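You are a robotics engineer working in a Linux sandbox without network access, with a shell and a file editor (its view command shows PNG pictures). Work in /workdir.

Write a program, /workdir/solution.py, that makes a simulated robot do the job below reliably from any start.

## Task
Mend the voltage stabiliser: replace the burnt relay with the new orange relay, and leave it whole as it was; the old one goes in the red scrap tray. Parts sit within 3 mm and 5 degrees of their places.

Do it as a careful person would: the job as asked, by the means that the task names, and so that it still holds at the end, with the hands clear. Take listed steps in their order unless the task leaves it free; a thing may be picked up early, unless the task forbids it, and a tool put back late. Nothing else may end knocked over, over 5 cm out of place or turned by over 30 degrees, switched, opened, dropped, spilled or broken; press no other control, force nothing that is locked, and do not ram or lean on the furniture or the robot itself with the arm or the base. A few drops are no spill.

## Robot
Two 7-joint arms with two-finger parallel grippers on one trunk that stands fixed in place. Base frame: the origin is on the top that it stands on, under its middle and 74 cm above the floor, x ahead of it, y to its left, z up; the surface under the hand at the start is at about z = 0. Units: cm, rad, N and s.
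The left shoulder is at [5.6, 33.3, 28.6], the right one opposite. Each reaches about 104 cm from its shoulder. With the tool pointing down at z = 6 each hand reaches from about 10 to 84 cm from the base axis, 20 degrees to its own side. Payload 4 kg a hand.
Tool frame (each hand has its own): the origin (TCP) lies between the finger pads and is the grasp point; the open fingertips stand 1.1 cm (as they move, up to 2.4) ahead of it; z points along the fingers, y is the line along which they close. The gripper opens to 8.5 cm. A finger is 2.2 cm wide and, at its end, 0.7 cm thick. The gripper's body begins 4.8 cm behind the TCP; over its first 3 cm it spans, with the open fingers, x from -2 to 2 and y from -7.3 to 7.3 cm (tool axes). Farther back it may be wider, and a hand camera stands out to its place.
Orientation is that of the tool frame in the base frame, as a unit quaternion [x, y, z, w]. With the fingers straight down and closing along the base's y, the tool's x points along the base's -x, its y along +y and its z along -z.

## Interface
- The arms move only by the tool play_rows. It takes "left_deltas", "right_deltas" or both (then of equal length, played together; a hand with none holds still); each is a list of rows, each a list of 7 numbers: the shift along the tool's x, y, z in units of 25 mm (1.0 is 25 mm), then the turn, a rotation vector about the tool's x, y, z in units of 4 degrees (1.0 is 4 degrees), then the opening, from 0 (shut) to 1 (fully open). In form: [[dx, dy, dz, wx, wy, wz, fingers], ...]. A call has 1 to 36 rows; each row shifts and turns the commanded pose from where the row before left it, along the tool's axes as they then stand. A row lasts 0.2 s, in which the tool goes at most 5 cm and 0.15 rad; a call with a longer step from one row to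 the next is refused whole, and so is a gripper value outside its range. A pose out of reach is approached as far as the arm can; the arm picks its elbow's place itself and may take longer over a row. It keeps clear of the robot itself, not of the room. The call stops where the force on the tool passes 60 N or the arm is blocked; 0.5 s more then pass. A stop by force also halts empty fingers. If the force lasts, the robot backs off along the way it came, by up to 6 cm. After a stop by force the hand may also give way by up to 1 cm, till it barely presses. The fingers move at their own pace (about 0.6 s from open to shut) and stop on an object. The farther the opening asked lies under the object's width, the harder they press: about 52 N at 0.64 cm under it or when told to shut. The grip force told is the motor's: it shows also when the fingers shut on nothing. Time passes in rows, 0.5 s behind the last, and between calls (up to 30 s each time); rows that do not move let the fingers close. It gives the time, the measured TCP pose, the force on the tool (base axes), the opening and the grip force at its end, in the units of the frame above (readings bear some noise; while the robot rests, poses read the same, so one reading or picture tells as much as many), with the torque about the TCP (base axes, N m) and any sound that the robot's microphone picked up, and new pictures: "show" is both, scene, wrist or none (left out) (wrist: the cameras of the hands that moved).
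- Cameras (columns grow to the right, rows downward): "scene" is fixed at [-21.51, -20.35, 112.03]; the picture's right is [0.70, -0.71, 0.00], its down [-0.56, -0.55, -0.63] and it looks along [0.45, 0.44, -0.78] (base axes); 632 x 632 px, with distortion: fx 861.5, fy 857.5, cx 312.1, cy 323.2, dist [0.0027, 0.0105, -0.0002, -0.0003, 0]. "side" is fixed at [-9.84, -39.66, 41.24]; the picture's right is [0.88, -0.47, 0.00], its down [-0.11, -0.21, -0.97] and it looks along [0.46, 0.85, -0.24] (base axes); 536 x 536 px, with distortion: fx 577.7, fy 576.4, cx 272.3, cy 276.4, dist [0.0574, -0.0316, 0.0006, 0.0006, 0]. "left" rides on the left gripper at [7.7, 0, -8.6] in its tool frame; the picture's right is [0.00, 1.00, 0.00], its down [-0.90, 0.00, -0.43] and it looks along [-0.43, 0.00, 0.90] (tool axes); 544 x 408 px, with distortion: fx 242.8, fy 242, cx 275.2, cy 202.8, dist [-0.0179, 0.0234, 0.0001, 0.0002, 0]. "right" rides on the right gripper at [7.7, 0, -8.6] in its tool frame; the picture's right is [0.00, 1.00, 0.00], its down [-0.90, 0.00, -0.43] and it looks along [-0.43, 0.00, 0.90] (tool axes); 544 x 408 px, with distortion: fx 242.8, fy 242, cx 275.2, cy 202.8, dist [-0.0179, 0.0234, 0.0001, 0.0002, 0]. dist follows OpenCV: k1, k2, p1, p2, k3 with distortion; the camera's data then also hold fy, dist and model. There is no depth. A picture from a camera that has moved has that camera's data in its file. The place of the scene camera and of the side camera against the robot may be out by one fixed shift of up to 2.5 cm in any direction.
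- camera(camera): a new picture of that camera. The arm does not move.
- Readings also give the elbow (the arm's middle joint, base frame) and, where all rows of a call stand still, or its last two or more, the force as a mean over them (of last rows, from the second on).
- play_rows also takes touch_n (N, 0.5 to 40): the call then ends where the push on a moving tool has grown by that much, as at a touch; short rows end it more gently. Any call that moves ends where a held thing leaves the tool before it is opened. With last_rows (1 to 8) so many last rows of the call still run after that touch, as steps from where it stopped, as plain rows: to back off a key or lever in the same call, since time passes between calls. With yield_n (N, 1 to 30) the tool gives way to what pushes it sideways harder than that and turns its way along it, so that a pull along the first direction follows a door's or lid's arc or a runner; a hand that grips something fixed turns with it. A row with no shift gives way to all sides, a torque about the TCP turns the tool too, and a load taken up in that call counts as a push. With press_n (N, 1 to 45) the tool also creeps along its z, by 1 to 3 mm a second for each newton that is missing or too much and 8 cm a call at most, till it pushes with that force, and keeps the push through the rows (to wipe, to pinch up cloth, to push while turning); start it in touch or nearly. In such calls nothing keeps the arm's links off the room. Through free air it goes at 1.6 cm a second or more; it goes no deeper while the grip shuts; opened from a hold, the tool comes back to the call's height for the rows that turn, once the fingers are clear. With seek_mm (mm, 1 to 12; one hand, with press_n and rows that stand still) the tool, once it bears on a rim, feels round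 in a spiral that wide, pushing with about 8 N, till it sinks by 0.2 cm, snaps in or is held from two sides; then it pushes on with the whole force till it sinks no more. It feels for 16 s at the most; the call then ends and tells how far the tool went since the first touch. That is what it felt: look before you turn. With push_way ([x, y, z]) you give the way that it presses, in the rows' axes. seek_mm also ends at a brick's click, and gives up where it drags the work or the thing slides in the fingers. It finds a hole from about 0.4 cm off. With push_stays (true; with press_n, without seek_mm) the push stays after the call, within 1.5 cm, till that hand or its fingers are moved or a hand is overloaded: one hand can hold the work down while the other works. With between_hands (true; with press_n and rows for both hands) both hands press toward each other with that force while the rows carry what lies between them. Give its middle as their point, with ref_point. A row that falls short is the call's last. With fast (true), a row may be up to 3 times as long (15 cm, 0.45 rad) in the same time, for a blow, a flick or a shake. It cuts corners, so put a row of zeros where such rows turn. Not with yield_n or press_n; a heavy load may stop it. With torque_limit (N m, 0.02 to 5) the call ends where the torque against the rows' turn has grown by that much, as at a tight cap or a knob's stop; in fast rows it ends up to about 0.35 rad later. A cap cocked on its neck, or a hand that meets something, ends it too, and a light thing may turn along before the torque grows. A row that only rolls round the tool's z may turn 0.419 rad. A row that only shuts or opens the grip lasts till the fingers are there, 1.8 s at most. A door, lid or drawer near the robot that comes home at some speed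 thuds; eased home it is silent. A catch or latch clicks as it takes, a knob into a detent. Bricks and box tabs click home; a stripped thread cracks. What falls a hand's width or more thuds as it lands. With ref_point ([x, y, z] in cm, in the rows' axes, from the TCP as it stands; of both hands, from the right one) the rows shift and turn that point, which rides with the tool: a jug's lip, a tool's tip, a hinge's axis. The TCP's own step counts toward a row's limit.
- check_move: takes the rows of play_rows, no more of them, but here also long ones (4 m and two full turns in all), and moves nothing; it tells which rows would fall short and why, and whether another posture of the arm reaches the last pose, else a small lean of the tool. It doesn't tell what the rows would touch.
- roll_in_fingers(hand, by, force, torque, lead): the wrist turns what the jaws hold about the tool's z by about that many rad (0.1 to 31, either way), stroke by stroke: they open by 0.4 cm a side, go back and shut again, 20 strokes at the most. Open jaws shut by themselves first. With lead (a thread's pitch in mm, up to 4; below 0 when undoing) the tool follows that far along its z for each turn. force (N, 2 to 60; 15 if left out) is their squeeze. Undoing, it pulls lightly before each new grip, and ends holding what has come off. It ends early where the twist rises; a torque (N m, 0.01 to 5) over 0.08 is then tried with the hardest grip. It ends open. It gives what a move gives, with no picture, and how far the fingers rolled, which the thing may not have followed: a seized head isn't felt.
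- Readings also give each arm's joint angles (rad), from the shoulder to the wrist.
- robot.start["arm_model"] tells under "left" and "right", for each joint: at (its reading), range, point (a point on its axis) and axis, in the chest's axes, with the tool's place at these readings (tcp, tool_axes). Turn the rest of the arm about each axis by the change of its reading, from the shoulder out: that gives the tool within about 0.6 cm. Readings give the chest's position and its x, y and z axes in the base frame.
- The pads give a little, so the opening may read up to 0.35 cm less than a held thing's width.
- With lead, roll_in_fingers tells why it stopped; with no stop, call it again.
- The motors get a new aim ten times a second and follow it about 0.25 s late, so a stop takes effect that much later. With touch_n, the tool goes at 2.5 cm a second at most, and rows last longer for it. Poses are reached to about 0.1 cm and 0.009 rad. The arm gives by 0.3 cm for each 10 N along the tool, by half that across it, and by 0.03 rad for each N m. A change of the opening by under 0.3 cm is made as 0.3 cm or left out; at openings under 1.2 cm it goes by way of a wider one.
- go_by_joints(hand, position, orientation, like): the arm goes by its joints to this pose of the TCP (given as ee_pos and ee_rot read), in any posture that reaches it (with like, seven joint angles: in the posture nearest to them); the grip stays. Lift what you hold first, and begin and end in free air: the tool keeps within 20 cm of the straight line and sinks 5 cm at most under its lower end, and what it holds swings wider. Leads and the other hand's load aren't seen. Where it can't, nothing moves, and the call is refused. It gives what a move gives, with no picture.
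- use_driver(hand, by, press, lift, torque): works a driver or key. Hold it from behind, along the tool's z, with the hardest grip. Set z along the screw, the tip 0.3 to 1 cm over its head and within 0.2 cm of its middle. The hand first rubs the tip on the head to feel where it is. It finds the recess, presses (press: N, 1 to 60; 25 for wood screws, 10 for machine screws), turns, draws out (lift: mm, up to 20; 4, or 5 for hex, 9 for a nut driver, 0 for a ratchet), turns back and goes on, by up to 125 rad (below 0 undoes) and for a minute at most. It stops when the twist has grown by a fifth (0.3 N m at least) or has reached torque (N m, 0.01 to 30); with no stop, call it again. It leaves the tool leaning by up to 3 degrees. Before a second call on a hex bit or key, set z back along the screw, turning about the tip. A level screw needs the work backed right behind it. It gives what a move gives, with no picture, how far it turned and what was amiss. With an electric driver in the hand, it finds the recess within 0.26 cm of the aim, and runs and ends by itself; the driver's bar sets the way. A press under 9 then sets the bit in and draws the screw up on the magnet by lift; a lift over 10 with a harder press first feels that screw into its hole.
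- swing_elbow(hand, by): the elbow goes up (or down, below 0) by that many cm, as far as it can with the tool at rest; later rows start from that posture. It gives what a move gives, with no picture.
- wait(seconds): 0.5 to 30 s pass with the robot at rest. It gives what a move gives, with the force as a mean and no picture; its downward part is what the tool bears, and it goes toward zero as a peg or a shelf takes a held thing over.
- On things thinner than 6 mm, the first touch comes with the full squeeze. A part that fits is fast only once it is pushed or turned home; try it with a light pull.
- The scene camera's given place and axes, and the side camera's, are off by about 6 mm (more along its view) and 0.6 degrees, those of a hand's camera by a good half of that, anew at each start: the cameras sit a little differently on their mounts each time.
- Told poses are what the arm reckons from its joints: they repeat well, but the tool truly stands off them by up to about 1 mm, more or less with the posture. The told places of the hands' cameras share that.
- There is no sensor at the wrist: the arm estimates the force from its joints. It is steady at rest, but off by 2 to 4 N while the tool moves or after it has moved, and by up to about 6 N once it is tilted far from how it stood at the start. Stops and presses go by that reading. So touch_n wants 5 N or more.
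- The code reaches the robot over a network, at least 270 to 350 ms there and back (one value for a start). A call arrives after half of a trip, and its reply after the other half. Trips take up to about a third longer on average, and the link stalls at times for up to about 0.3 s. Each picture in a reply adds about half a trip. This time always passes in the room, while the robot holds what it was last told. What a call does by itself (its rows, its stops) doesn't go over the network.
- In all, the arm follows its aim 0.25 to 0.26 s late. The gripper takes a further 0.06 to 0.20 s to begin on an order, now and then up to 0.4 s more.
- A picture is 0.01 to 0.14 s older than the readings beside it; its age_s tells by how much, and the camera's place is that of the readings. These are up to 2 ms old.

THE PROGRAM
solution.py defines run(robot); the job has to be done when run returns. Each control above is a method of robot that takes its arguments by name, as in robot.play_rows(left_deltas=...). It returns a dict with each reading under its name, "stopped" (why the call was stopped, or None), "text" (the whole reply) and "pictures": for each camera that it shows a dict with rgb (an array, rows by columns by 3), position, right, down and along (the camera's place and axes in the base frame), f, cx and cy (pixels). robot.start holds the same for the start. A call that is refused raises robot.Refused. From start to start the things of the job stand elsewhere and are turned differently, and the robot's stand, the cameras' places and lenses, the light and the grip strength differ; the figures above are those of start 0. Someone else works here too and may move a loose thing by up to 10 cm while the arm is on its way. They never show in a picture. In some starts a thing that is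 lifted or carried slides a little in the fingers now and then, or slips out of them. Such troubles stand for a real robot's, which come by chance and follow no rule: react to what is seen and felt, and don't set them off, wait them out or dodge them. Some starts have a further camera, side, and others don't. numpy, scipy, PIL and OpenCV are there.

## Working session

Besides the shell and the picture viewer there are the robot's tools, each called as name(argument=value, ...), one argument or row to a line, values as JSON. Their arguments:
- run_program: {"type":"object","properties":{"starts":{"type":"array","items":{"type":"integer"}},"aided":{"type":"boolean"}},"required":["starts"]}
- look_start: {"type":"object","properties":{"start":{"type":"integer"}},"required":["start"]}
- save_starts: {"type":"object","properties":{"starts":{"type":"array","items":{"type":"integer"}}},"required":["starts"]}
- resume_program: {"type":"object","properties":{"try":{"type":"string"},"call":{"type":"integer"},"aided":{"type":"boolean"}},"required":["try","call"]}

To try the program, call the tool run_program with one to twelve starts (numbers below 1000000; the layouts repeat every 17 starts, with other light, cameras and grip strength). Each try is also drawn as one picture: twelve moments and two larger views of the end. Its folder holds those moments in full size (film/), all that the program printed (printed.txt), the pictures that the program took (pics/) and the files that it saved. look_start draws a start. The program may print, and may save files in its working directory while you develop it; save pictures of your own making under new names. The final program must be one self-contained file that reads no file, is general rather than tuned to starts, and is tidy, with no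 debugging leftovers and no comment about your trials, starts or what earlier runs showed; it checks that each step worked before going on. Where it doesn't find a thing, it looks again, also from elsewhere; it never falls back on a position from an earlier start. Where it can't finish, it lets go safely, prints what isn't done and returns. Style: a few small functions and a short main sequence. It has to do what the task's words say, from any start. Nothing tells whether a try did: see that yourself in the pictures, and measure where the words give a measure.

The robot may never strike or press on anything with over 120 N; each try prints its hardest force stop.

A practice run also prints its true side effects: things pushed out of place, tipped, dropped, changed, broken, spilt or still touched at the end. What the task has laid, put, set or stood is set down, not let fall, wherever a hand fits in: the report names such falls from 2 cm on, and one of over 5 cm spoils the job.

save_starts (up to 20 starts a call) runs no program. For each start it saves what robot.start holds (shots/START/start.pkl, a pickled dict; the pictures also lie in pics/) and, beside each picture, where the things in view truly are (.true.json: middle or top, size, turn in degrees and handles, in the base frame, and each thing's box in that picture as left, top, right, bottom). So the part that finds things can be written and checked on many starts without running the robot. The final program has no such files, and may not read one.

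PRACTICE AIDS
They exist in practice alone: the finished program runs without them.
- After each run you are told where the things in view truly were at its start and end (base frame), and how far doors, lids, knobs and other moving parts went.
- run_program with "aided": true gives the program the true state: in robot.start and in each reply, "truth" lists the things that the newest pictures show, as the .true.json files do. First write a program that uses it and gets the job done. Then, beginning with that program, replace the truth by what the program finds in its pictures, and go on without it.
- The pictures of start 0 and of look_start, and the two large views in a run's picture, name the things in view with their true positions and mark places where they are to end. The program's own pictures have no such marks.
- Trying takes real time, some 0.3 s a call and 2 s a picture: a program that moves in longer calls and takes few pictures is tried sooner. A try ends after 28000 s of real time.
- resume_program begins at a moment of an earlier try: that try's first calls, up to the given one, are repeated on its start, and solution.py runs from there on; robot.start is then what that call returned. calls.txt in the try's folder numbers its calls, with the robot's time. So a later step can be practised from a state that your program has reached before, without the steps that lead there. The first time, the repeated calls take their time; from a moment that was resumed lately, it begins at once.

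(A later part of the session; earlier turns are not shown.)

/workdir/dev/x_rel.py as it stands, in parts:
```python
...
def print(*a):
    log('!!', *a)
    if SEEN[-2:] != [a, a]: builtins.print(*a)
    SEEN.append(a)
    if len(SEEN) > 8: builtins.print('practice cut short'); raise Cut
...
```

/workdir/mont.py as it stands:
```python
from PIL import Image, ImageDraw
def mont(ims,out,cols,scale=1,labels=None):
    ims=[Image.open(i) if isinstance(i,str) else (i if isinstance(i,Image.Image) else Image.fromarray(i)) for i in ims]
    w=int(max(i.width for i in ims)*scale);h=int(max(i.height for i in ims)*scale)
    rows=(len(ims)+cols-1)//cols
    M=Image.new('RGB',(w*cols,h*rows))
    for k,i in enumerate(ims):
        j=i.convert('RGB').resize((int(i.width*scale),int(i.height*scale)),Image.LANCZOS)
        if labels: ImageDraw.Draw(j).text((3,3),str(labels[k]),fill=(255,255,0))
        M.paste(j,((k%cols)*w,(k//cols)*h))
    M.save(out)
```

run_program(
  starts=[713,714,715,716,717],
)

```text
start 713: the program ran to its end; ended at 385 s after 150 calls; force stops 0; side effects: none; picture: runs/079_start713/film.png
truly, at the start (base frame, cm): voltage stabiliser middle [28.6, 28.2, 3.9], turned -85.0 degrees; orange relay middle [28.1, 33.2, 9.1], turned 95.0 degrees; orange relay middle [29.0, 23.2, 9.1], turned 95.0 degrees; orange relay middle [40.3, 19.5, 1.2], turned -108.0 degrees; clear cover middle [28.6, 28.2, 10.8], turned -85.0 degrees; burnt relay middle [28.6, 28.2, 9.1], turned 95.0 degrees; red scrap tray top [28.3, 45.0, 0.4], turned 90.0 degrees; orange pack cover middle [46.3, -10.5, 6.6], turned -90.0 degrees; relay block middle [26.8, 9.0, 0.8], turned -90.0 degrees; cell holder middle [36.3, -10.5, 0.9], turned -90.0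 degrees; leaflet middle [54.9, 24.1, 13.3], turned -89.0 degrees; cell holder middle [26.8, -10.5, 0.9], turned -90.0 degrees; blue spacer middle [37.3, -22.5, 1.5], turned 90.0 degrees; red scrap tray middle [28.3, 45.0, 1.5], turned -90.0 degrees; black thumb nut middle [43.3, -22.5, 0.8], turned 90.0 degrees; yellow banana plug middle [40.7, 63.2, 0.6], turned 90.0 degrees
truly, at the end (base frame, cm): voltage stabiliser middle [28.6, 28.2, 3.9], turned -85.0 degrees; orange relay middle [28.1, 33.2, 9.1], turned 95.0 degrees; orange relay middle [29.0, 23.2, 9.1], turned 95.0 degrees; orange relay middle [28.6, 28.2, 9.1], turned 95.0 degrees; clear cover middle [28.6, 28.2, 10.8], turned -85.0 degrees; burnt relay middle [28.4, 45.0, 2.6], turned 120.0 degrees; red scrap tray top [28.3, 45.0, 0.4], turned 90.0 degrees; red scrap tray middle [28.3, 45.0, 1.5], turned -90.0 degrees; leaflet middle [54.9, 24.1, 13.3], turned -89.0 degrees; teal cell middle [31.6, -40.8, 3.8], turned -60.0 degrees; teal cell middle [31.6, -45.0, 3.8], turned 80.0 degrees; teal cell middle [27.0, -40.8, 3.8], turned 160.0 degrees; teal cell middle [27.0, -45.0, 3.8], turned 90.0 degrees; relay block middle [26.8, 9.0, 0.8], turned -90.0 degrees; teal cell middle [31.6, -49.2, 3.8], turned 10.0 degrees; cell block middle [29.3, -45.0, 1.2], turned -90.0 degrees
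The stabiliser is mended.

start 714: the program ran to its end; ended at 497 s after 197 calls; force stops 0; side effects: none; picture: runs/079_start714/film.png
truly, at the start (base frame, cm): voltage stabiliser middle [24.1, 20.8, 3.9], turned -88.0 degrees; orange relay middle [23.9, 25.8, 9.1], turned 92.0 degrees; orange relay middle [24.3, 15.8, 9.1], turned 92.0 degrees; orange relay middle [39.0, 14.0, 1.2], turned -97.0 degrees; clear cover middle [24.1, 20.8, 10.8], turned -88.0 degrees; burnt relay middle [24.1, 20.8, 9.1], turned 92.0 degrees; red scrap tray top [28.3, 40.0, 0.4], turned 90.0 degrees; yellow banana plug middle [40.7, 58.2, 0.6], turned 90.0 degrees; yellow banana plug middle [40.7, 63.4, 0.6], turned 90.0 degrees; leaflet middle [56.5, 19.3, 13.3], turned -98.0 degrees; red scrap tray middle [28.3, 40.0, 1.5], turned -90.0 degrees; orange pack cover middle [46.3, -15.5, 6.6], turned -90.0 degrees; relay block middle [26.8, 4.0, 0.8], turned -90.0 degrees; yellow banana lead middle [28.4, 60.8, 0.3]; black banana plug middle [40.7, 70.2, 0.6], turned 90.0 degrees; cell holder middle [36.3, -15.5, 0.9], turned -90.0 degrees
truly, at the end (base frame, cm): voltage stabiliser middle [23.9, 21.1, 3.9], turned -87.0 degrees; orange relay middle [23.7, 26.0, 9.1], turned 93.0 degrees; orange relay middle [24.2, 16.1, 9.1], turned 93.0 degrees; orange relay middle [23.9, 21.0, 9.1], turned 93.0 degrees; clear cover middle [23.9, 21.1, 10.8], turned -87.0 degrees; burnt relay middle [28.0, 40.0, 2.6], turned 150.0 degrees; red scrap tray top [28.3, 40.0, 0.4], turned 90.0 degrees; relay block middle [26.8, 4.0, 0.8], turned -90.0 degrees; teal cell middle [31.6, -45.8, 3.8], turned -60.0 degrees; teal cell middle [27.0, -45.8, 3.8], turned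 160.0 degrees; red scrap tray middle [28.3, 40.0, 1.5], turned -90.0 degrees; teal cell middle [31.6, -50.0, 3.8], turned 80.0 degrees; teal cell middle [27.0, -50.0, 3.8], turned 90.0 degrees; teal cell middle [31.6, -54.2, 3.8], turned 10.0 degrees; blue spacer middle [37.3, -32.5, 1.5], turned 90.0 degrees; cell block middle [29.3, -50.0, 1.2], turned -90.0 degrees
Trouble: the new relay has moved.
The stabiliser is mended.

start 715: the program ran to its end; ended at 473 s after 181 calls; force stops 0; side effects: none; picture: runs/079_start715/film.png
truly, at the start (base frame, cm): voltage stabiliser middle [36.0, 22.4, 3.9], turned -84.0 degrees; orange relay middle [35.5, 27.3, 9.1], turned 96.0 degrees; orange relay middle [36.6, 17.4, 9.1], turned 96.0 degrees; orange relay middle [22.7, 26.2, 1.2], turned 53.0 degrees; clear cover middle [36.0, 22.4, 10.8], turned -84.0 degrees; burnt relay middle [36.0, 22.4, 9.1], turned 96.0 degrees; red scrap tray top [28.3, 40.0, 0.4], turned 90.0 degrees; leaflet middle [55.2, 16.5, 13.3], turned -88.0 degrees; orange pack cover middle [46.3, -15.5, 6.6], turned -90.0 degrees; relay block middle [26.8, 4.0, 0.8], turned -90.0 degrees; yellow banana plug middle [40.7, 58.2, 0.6], turned 90.0 degrees; yellow banana lead middle [28.5, 60.8, 0.3]; yellow banana plug middle [40.7, 63.4, 0.6], turned 90.0 degrees; red scrap tray middle [28.3, 40.0, 1.5], turned -90.0 degrees; cell holder middle [36.3, -15.5, 0.9], turned -90.0 degrees; cell holder middle [26.8, -15.5, 0.9], turned -90.0 degrees
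truly, at the end (base frame, cm): voltage stabiliser middle [35.8, 22.4, 3.9], turned -83.0 degrees; orange relay middle [35.2, 27.4, 9.1], turned 97.0 degrees; orange relay middle [36.3, 17.5, 9.1], turned 97.0 degrees; orange relay middle [35.8, 22.4, 9.1], turned 97.0 degrees; clear cover middle [35.8, 22.4, 10.8], turned -84.0 degrees; burnt relay middle [28.3, 40.1, 2.6], turned 60.0 degrees; red scrap tray top [28.3, 40.0, 0.4], turned 90.0 degrees; leaflet middle [55.2, 16.5, 13.3], turned -88.0 degrees; teal cell middle [31.6, -45.8, 3.8], turned -60.0 degrees; red scrap tray middle [28.3, 40.0, 1.5], turned -90.0 degrees; teal cell middle [27.0, -45.8, 3.8], turned 160.0 degrees; teal cell middle [31.6, -50.0, 3.8], turned 80.0 degrees; relay block middle [26.8, 4.0, 0.8], turned -90.0 degrees; teal cell middle [27.0, -50.0, 3.8], turned 90.0 degrees; teal cell middle [31.6, -54.2, 3.8], turned 10.0 degrees; blue spacer middle [37.3, -32.5, 1.5], turned 90.0 degrees
Trouble: the new relay has left the fingers.
The stabiliser is mended.

start 716: the program ran to its end; ended at 368 s after 153 calls; force stops 0; side effects: none; picture: runs/079_start716/film.png
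truly, at the start (base frame, cm): voltage stabiliser middle [21.8, 20.2, 3.9], turned -96.0 degrees; orange relay middle [22.3, 25.2, 9.1], turned 84.0 degrees; orange relay middle [21.2, 15.3, 9.1], turned 84.0 degrees; orange relay middle [39.3, 32.8, 1.2], turned -31.0 degrees; clear cover middle [21.8, 20.2, 10.8], turned -96.0 degrees; burnt relay middle [21.8, 20.2, 9.1], turned 84.0 degrees; red scrap tray top [28.3, 40.0, 0.4], turned 90.0 degrees; leaflet middle [58.4, 20.2, 13.3], turned -98.0 degrees; relay block middle [26.8, 4.0, 0.8], turned -90.0 degrees; red scrap tray middle [28.3, 40.0, 1.5], turned -90.0 degrees; orange pack cover middle [46.3, -15.5, 6.6], turned -90.0 degrees; yellow banana plug middle [40.7, 58.2, 0.6], turned 90.0 degrees; yellow banana lead middle [28.4, 60.8, 0.3]; yellow banana plug middle [40.7, 63.4, 0.6], turned 90.0 degrees; cell holder middle [36.3, -15.5, 0.9], turned -90.0 degrees; cell holder middle [26.8, -15.5, 0.9], turned -90.0 degrees
truly, at the end (base frame, cm): voltage stabiliser middle [21.8, 20.2, 3.9], turned -96.0 degrees; orange relay middle [22.3, 25.2, 9.1], turned 84.0 degrees; orange relay middle [21.2, 15.3, 9.1], turned 84.0 degrees; orange relay middle [21.8, 20.2, 9.1], turned 84.0 degrees; clear cover middle [21.8, 20.2, 10.8], turned -96.0 degrees; burnt relay middle [28.4, 40.0, 2.6], turned 120.0 degrees; red scrap tray top [28.3, 40.0, 0.4], turned 90.0 degrees; relay block middle [26.8, 4.0, 0.8], turned -90.0 degrees; teal cell middle [31.6, -45.8, 3.8], turned -60.0 degrees; teal cell middle [27.0, -45.8, 3.8], turned 160.0 degrees; teal cell middle [31.6, -50.0, 3.8], turned 80.0 degrees; teal cell middle [27.0, -50.0, 3.8], turned 90.0 degrees; red scrap tray middle [28.3, 40.0, 1.5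], turned -90.0 degrees; teal cell middle [31.6, -54.2, 3.8], turned 10.0 degrees; blue spacer middle [37.3, -32.5, 1.5], turned 90.0 degrees; cell block middle [29.3, -50.0, 1.2], turned -90.0 degrees
Trouble: the new relay is not where it was.
The stabiliser is mended.

start 717: the program ran to its end; ended at 388 s after 152 calls; force stops 0; side effects: none; picture: runs/079_start717/film.png
truly, at the start (base frame, cm): voltage stabiliser middle [19.4, 18.8, 3.9], turned -93.0 degrees; orange relay middle [19.7, 23.7, 9.1], turned 87.0 degrees; orange relay middle [19.2, 13.8, 9.1], turned 87.0 degrees; orange relay middle [26.3, -5.4, 1.2], turned 51.0 degrees; clear cover middle [19.4, 18.8, 10.8], turned -93.0 degrees; burnt relay middle [19.4, 18.8, 9.1], turned 87.0 degrees; red scrap tray top [23.3, 40.0, 0.4], turned 90.0 degrees; leaflet middle [51.2, 19.9, 13.3], turned -77.0 degrees; orange pack cover middle [41.3, -15.5, 6.6], turned -90.0 degrees; relay block middle [21.8, 4.0, 0.8], turned -90.0 degrees; yellow banana plug middle [35.7, 58.2, 0.6], turned 90.0 degrees; yellow banana plug middle [35.7, 63.4, 0.6], turned 90.0 degrees; cell holder middle [31.3, -15.5, 0.9], turned -90.0 degrees; black banana plug middle [35.7, 70.2, 0.6], turned 90.0 degrees; yellow banana lead middle [23.4, 60.8, 0.3]; cell holder middle [21.8, -15.5, 0.9], turned -90.0 degrees
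truly, at the end (base frame, cm): voltage stabiliser middle [19.4, 18.8, 3.9], turned -93.0 degrees; orange relay middle [19.7, 23.7, 9.1], turned 87.0 degrees; orange relay middle [19.2, 13.8, 9.1], turned 87.0 degrees; orange relay middle [19.4, 18.8, 9.1], turned 87.0 degrees; clear cover middle [19.4, 18.8, 10.8], turned -93.0 degrees; burnt relay middle [23.2, 40.0, 2.6], turned -180.0 degrees; relay block middle [21.8, 4.0, 0.8], turned -90.0 degrees; teal cell middle [26.6, -45.8, 3.8], turned -60.0 degrees; teal cell middle [26.6, -50.0, 3.8], turned 80.0 degrees; teal cell middle [22.0, -45.8, 3.8], turned 160.0 degrees; red scrap tray middle [23.3, 40.0, 1.5], turned -90.0 degrees; teal cell middle [22.0, -50.0, 3.8], turned 90.0 degrees; teal cell middle [26.6, -54.2, 3.8], turned 10.0 degrees; fuse block middle [34.8, -38.7, 0.7], turned -90.0 degrees; green contact board middle [36.0, -50.0, 2.1], turned -90.0 degrees; blue spacer middle [32.3, -32.5, 1.5], turned 90.0 degrees
The stabiliser is mended.
```

```bash
cd /workdir && ls runs/079_start713 runs/079_start713/film && ls -d runs/078_* runs/079_* && for d in runs/078_* runs/079_*; do echo "$d: $(tr '\n' '|' < $d/printed.txt)"; done
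```

```text
runs/079_start713:
calls.txt
film
film.png
pics
printed.txt
solution.py

runs/079_start713/film:
00_0s.png
01_20s.png
02_56s.png
03_86s.png
04_105s.png
05_136s.png
06_169s.png
07_200s.png
08_241s.png
09_283s.png
10_334s.png
11_385s.png
runs/078_start701
runs/078_start702
runs/078_start703
runs/078_start704
runs/078_start705
runs/078_start706
runs/078_start707
runs/078_start708
runs/078_start709
runs/078_start710
runs/078_start711
runs/078_start712
runs/079_start713
runs/079_start714
runs/079_start715
runs/079_start716
runs/079_start717
runs/078_start701: The stabiliser is mended.|
runs/078_start702: Trouble: the new relay has left the fingers.|Trouble: the new relay has left the fingers.|The stabiliser is mended.|
runs/078_start703: The stabiliser is mended.|
runs/078_start704: Trouble: the cover is not where it was.|The stabiliser is mended.|
runs/078_start705: The stabiliser is mended.|
runs/078_start706: The stabiliser is mended.|
runs/078_start707: Trouble: the new relay has moved.|Trouble: the cover has left the fingers.|The stabiliser is mended.|
runs/078_start708: Trouble: the new relay has moved.|The stabiliser is mended.|
runs/078_start709: The stabiliser is mended.|
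runs/078_start710: The stabiliser is mended.|
runs/078_start711: The stabiliser is mended.|
runs/078_start712: The stabiliser is mended.|
runs/079_start713: The stabiliser is mended.|
runs/079_start714: Trouble: the new relay has moved.|The stabiliser is mended.|
runs/079_start715: Trouble: the new relay has left the fingers.|The stabiliser is mended.|
runs/079_start716: Trouble: the new relay is not where it was.|The stabiliser is mended.|
runs/079_start717: The stabiliser is mended.|
```

View /workdir/runs/079_start715/film.png

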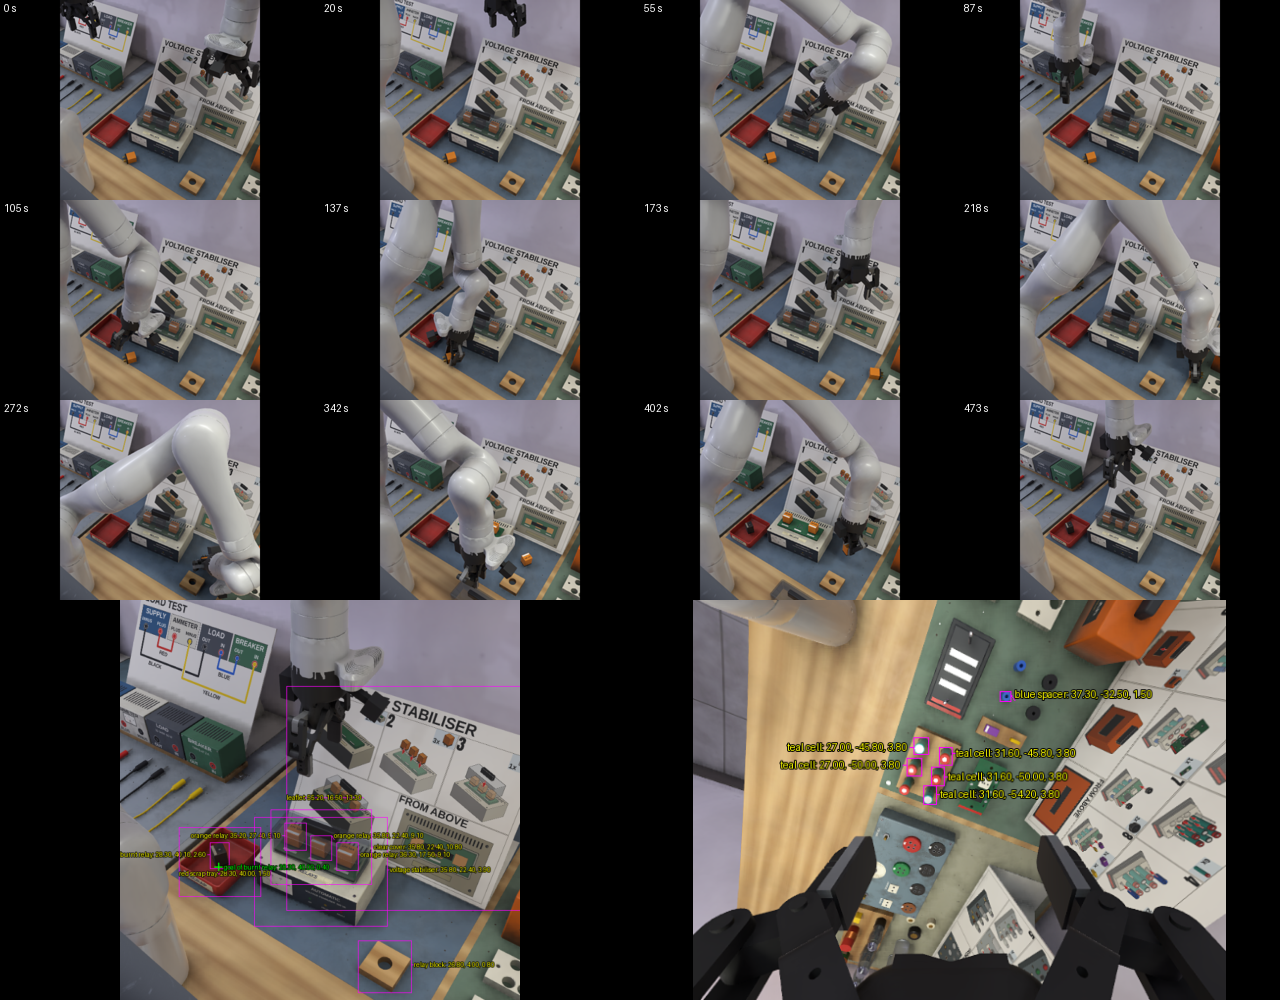

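```bash
cd /workdir && python3 -c "
import glob
from PIL import Image
from mont import mont
ds=sorted(glob.glob('runs/078_*')+glob.glob('runs/079_*'))
fs=[sorted(glob.glob(d+'/film/*.png'))[-1] for d in ds]
print(Image.open(fs[0]).size)
mont(fs[:9],'tmp/m.png',3,0.75,[d[-3:] for d in ds[:9]])
mont(fs[9:],'tmp/m2.png',3,0.75,[d[-3:] for d in ds[9:]])
"
for d in runs/078_* runs/079_*; do cmp -s $d/solution.py solution.py || echo differs $d; done
grep -nE "DEV|truth|open\(|pickle|imwrite|\.save\(|start [0-9]|trial" solution.py; python3 -m pyflakes solution.py 2>/dev/null; head -30 solution.py
```

```text
(640, 400)
"""Replace the burnt relay of the voltage stabiliser.

Lengths are in cm and angles in rad; a pose is a 4 x 4 matrix in the base frame.
"""
from contextlib import suppress
from dataclasses import dataclass, replace
from functools import partial
from itertools import cycle, groupby, product

import cv2
import numpy as np
from numpy.linalg import inv, norm
from scipy import ndimage
from scipy.optimize import least_squares
from scipy.spatial.transform import Rotation


class Trouble(Exception):
    """A step did not work out."""


class Lost(Trouble):
    """A thing has to be found again; near is the pose about which to look first, if there is one."""

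    def __init__(self, thing, near, why):
        super().__init__(f"the {thing.name} {why}")
        self.thing, self.near = thing, near


class Awkward(Lost):
```

View /workdir/tmp/m.png

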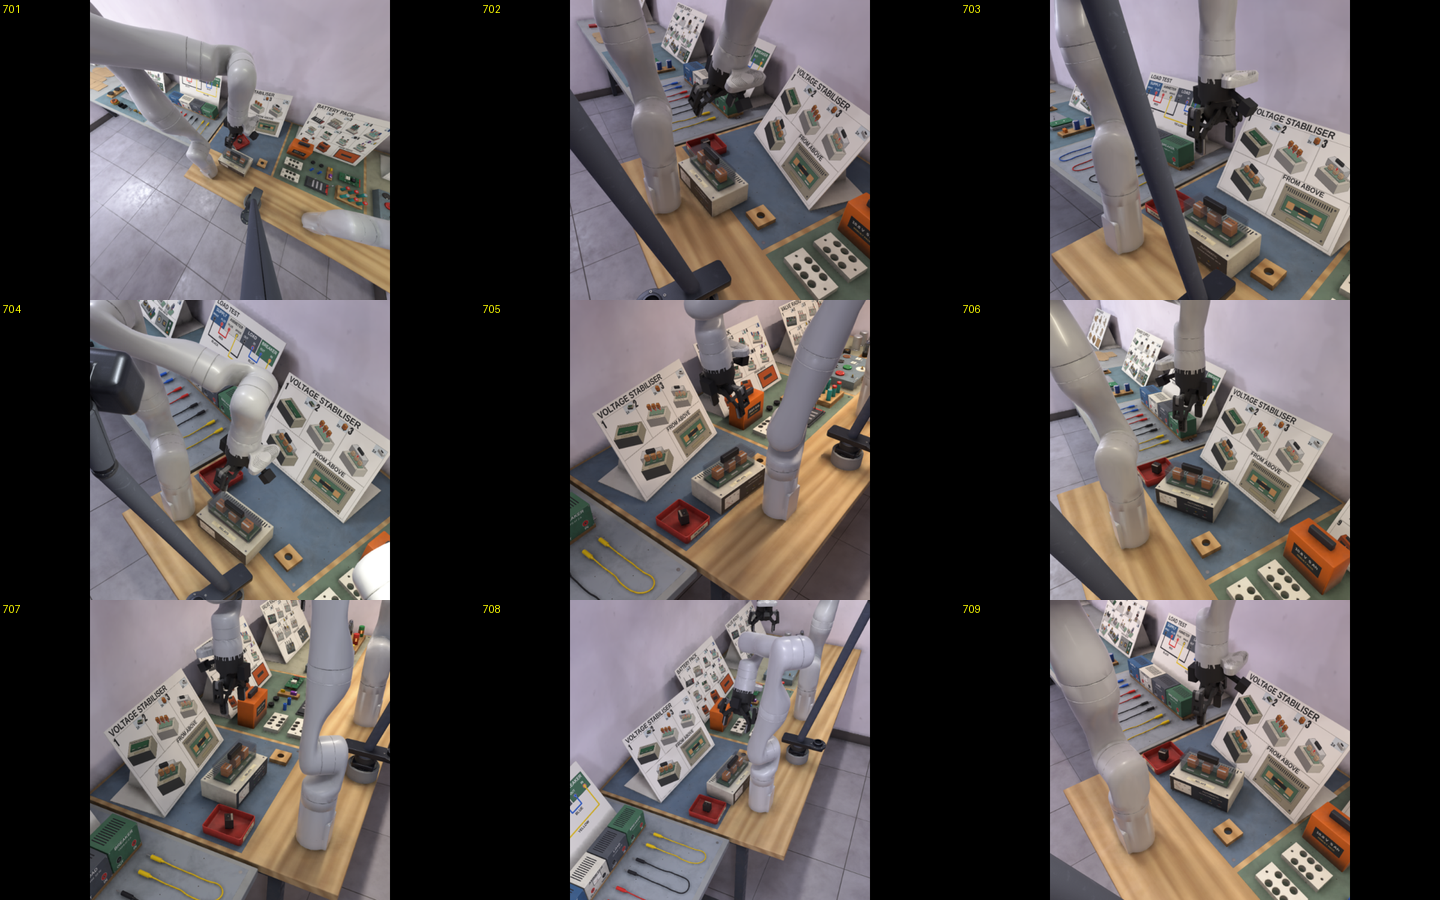

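View /workdir/tmp/m2.png

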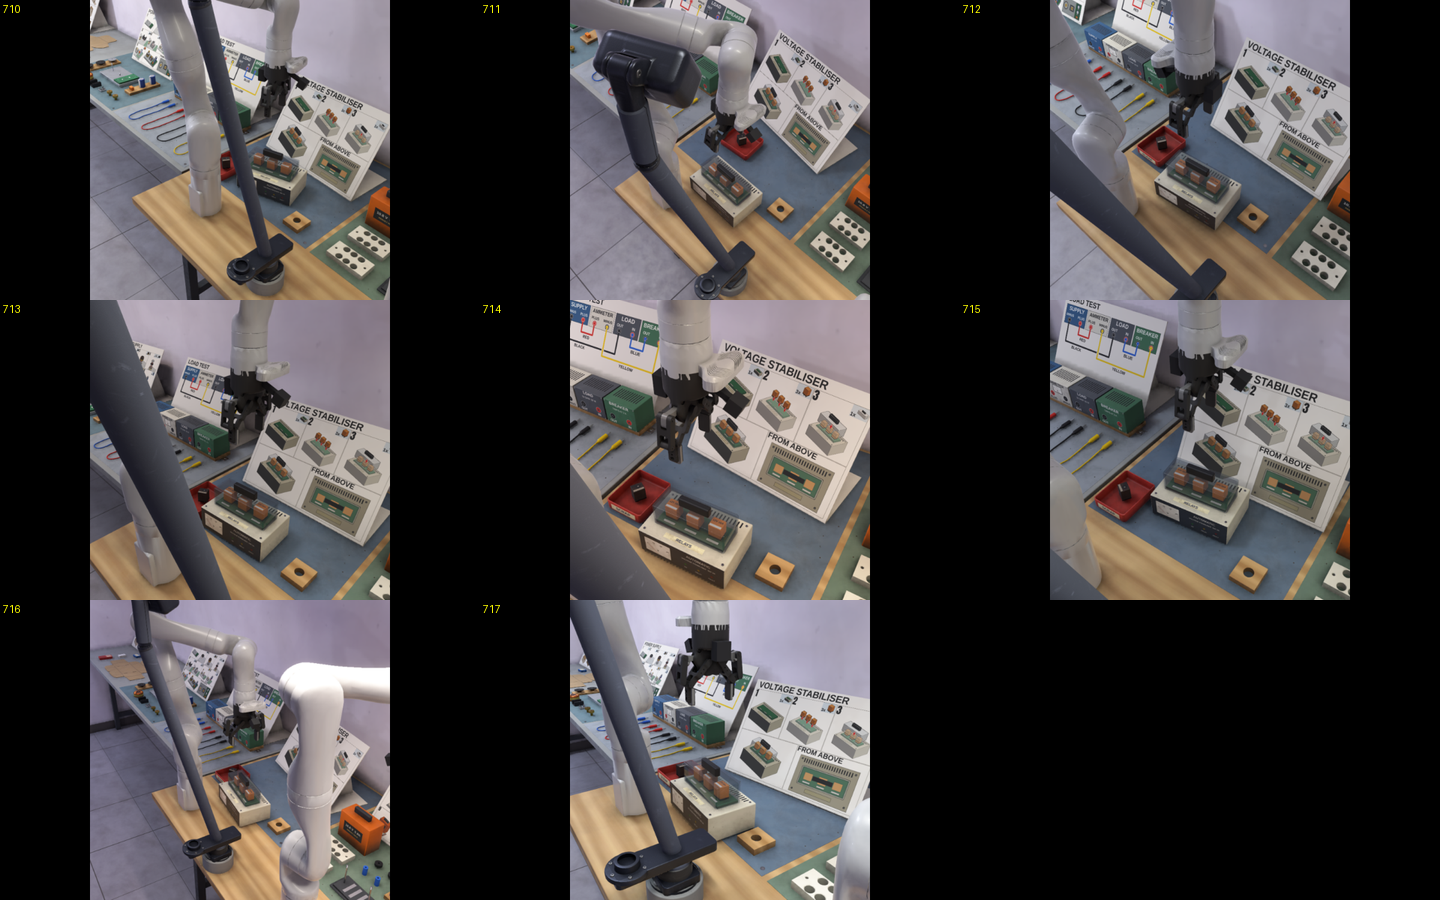

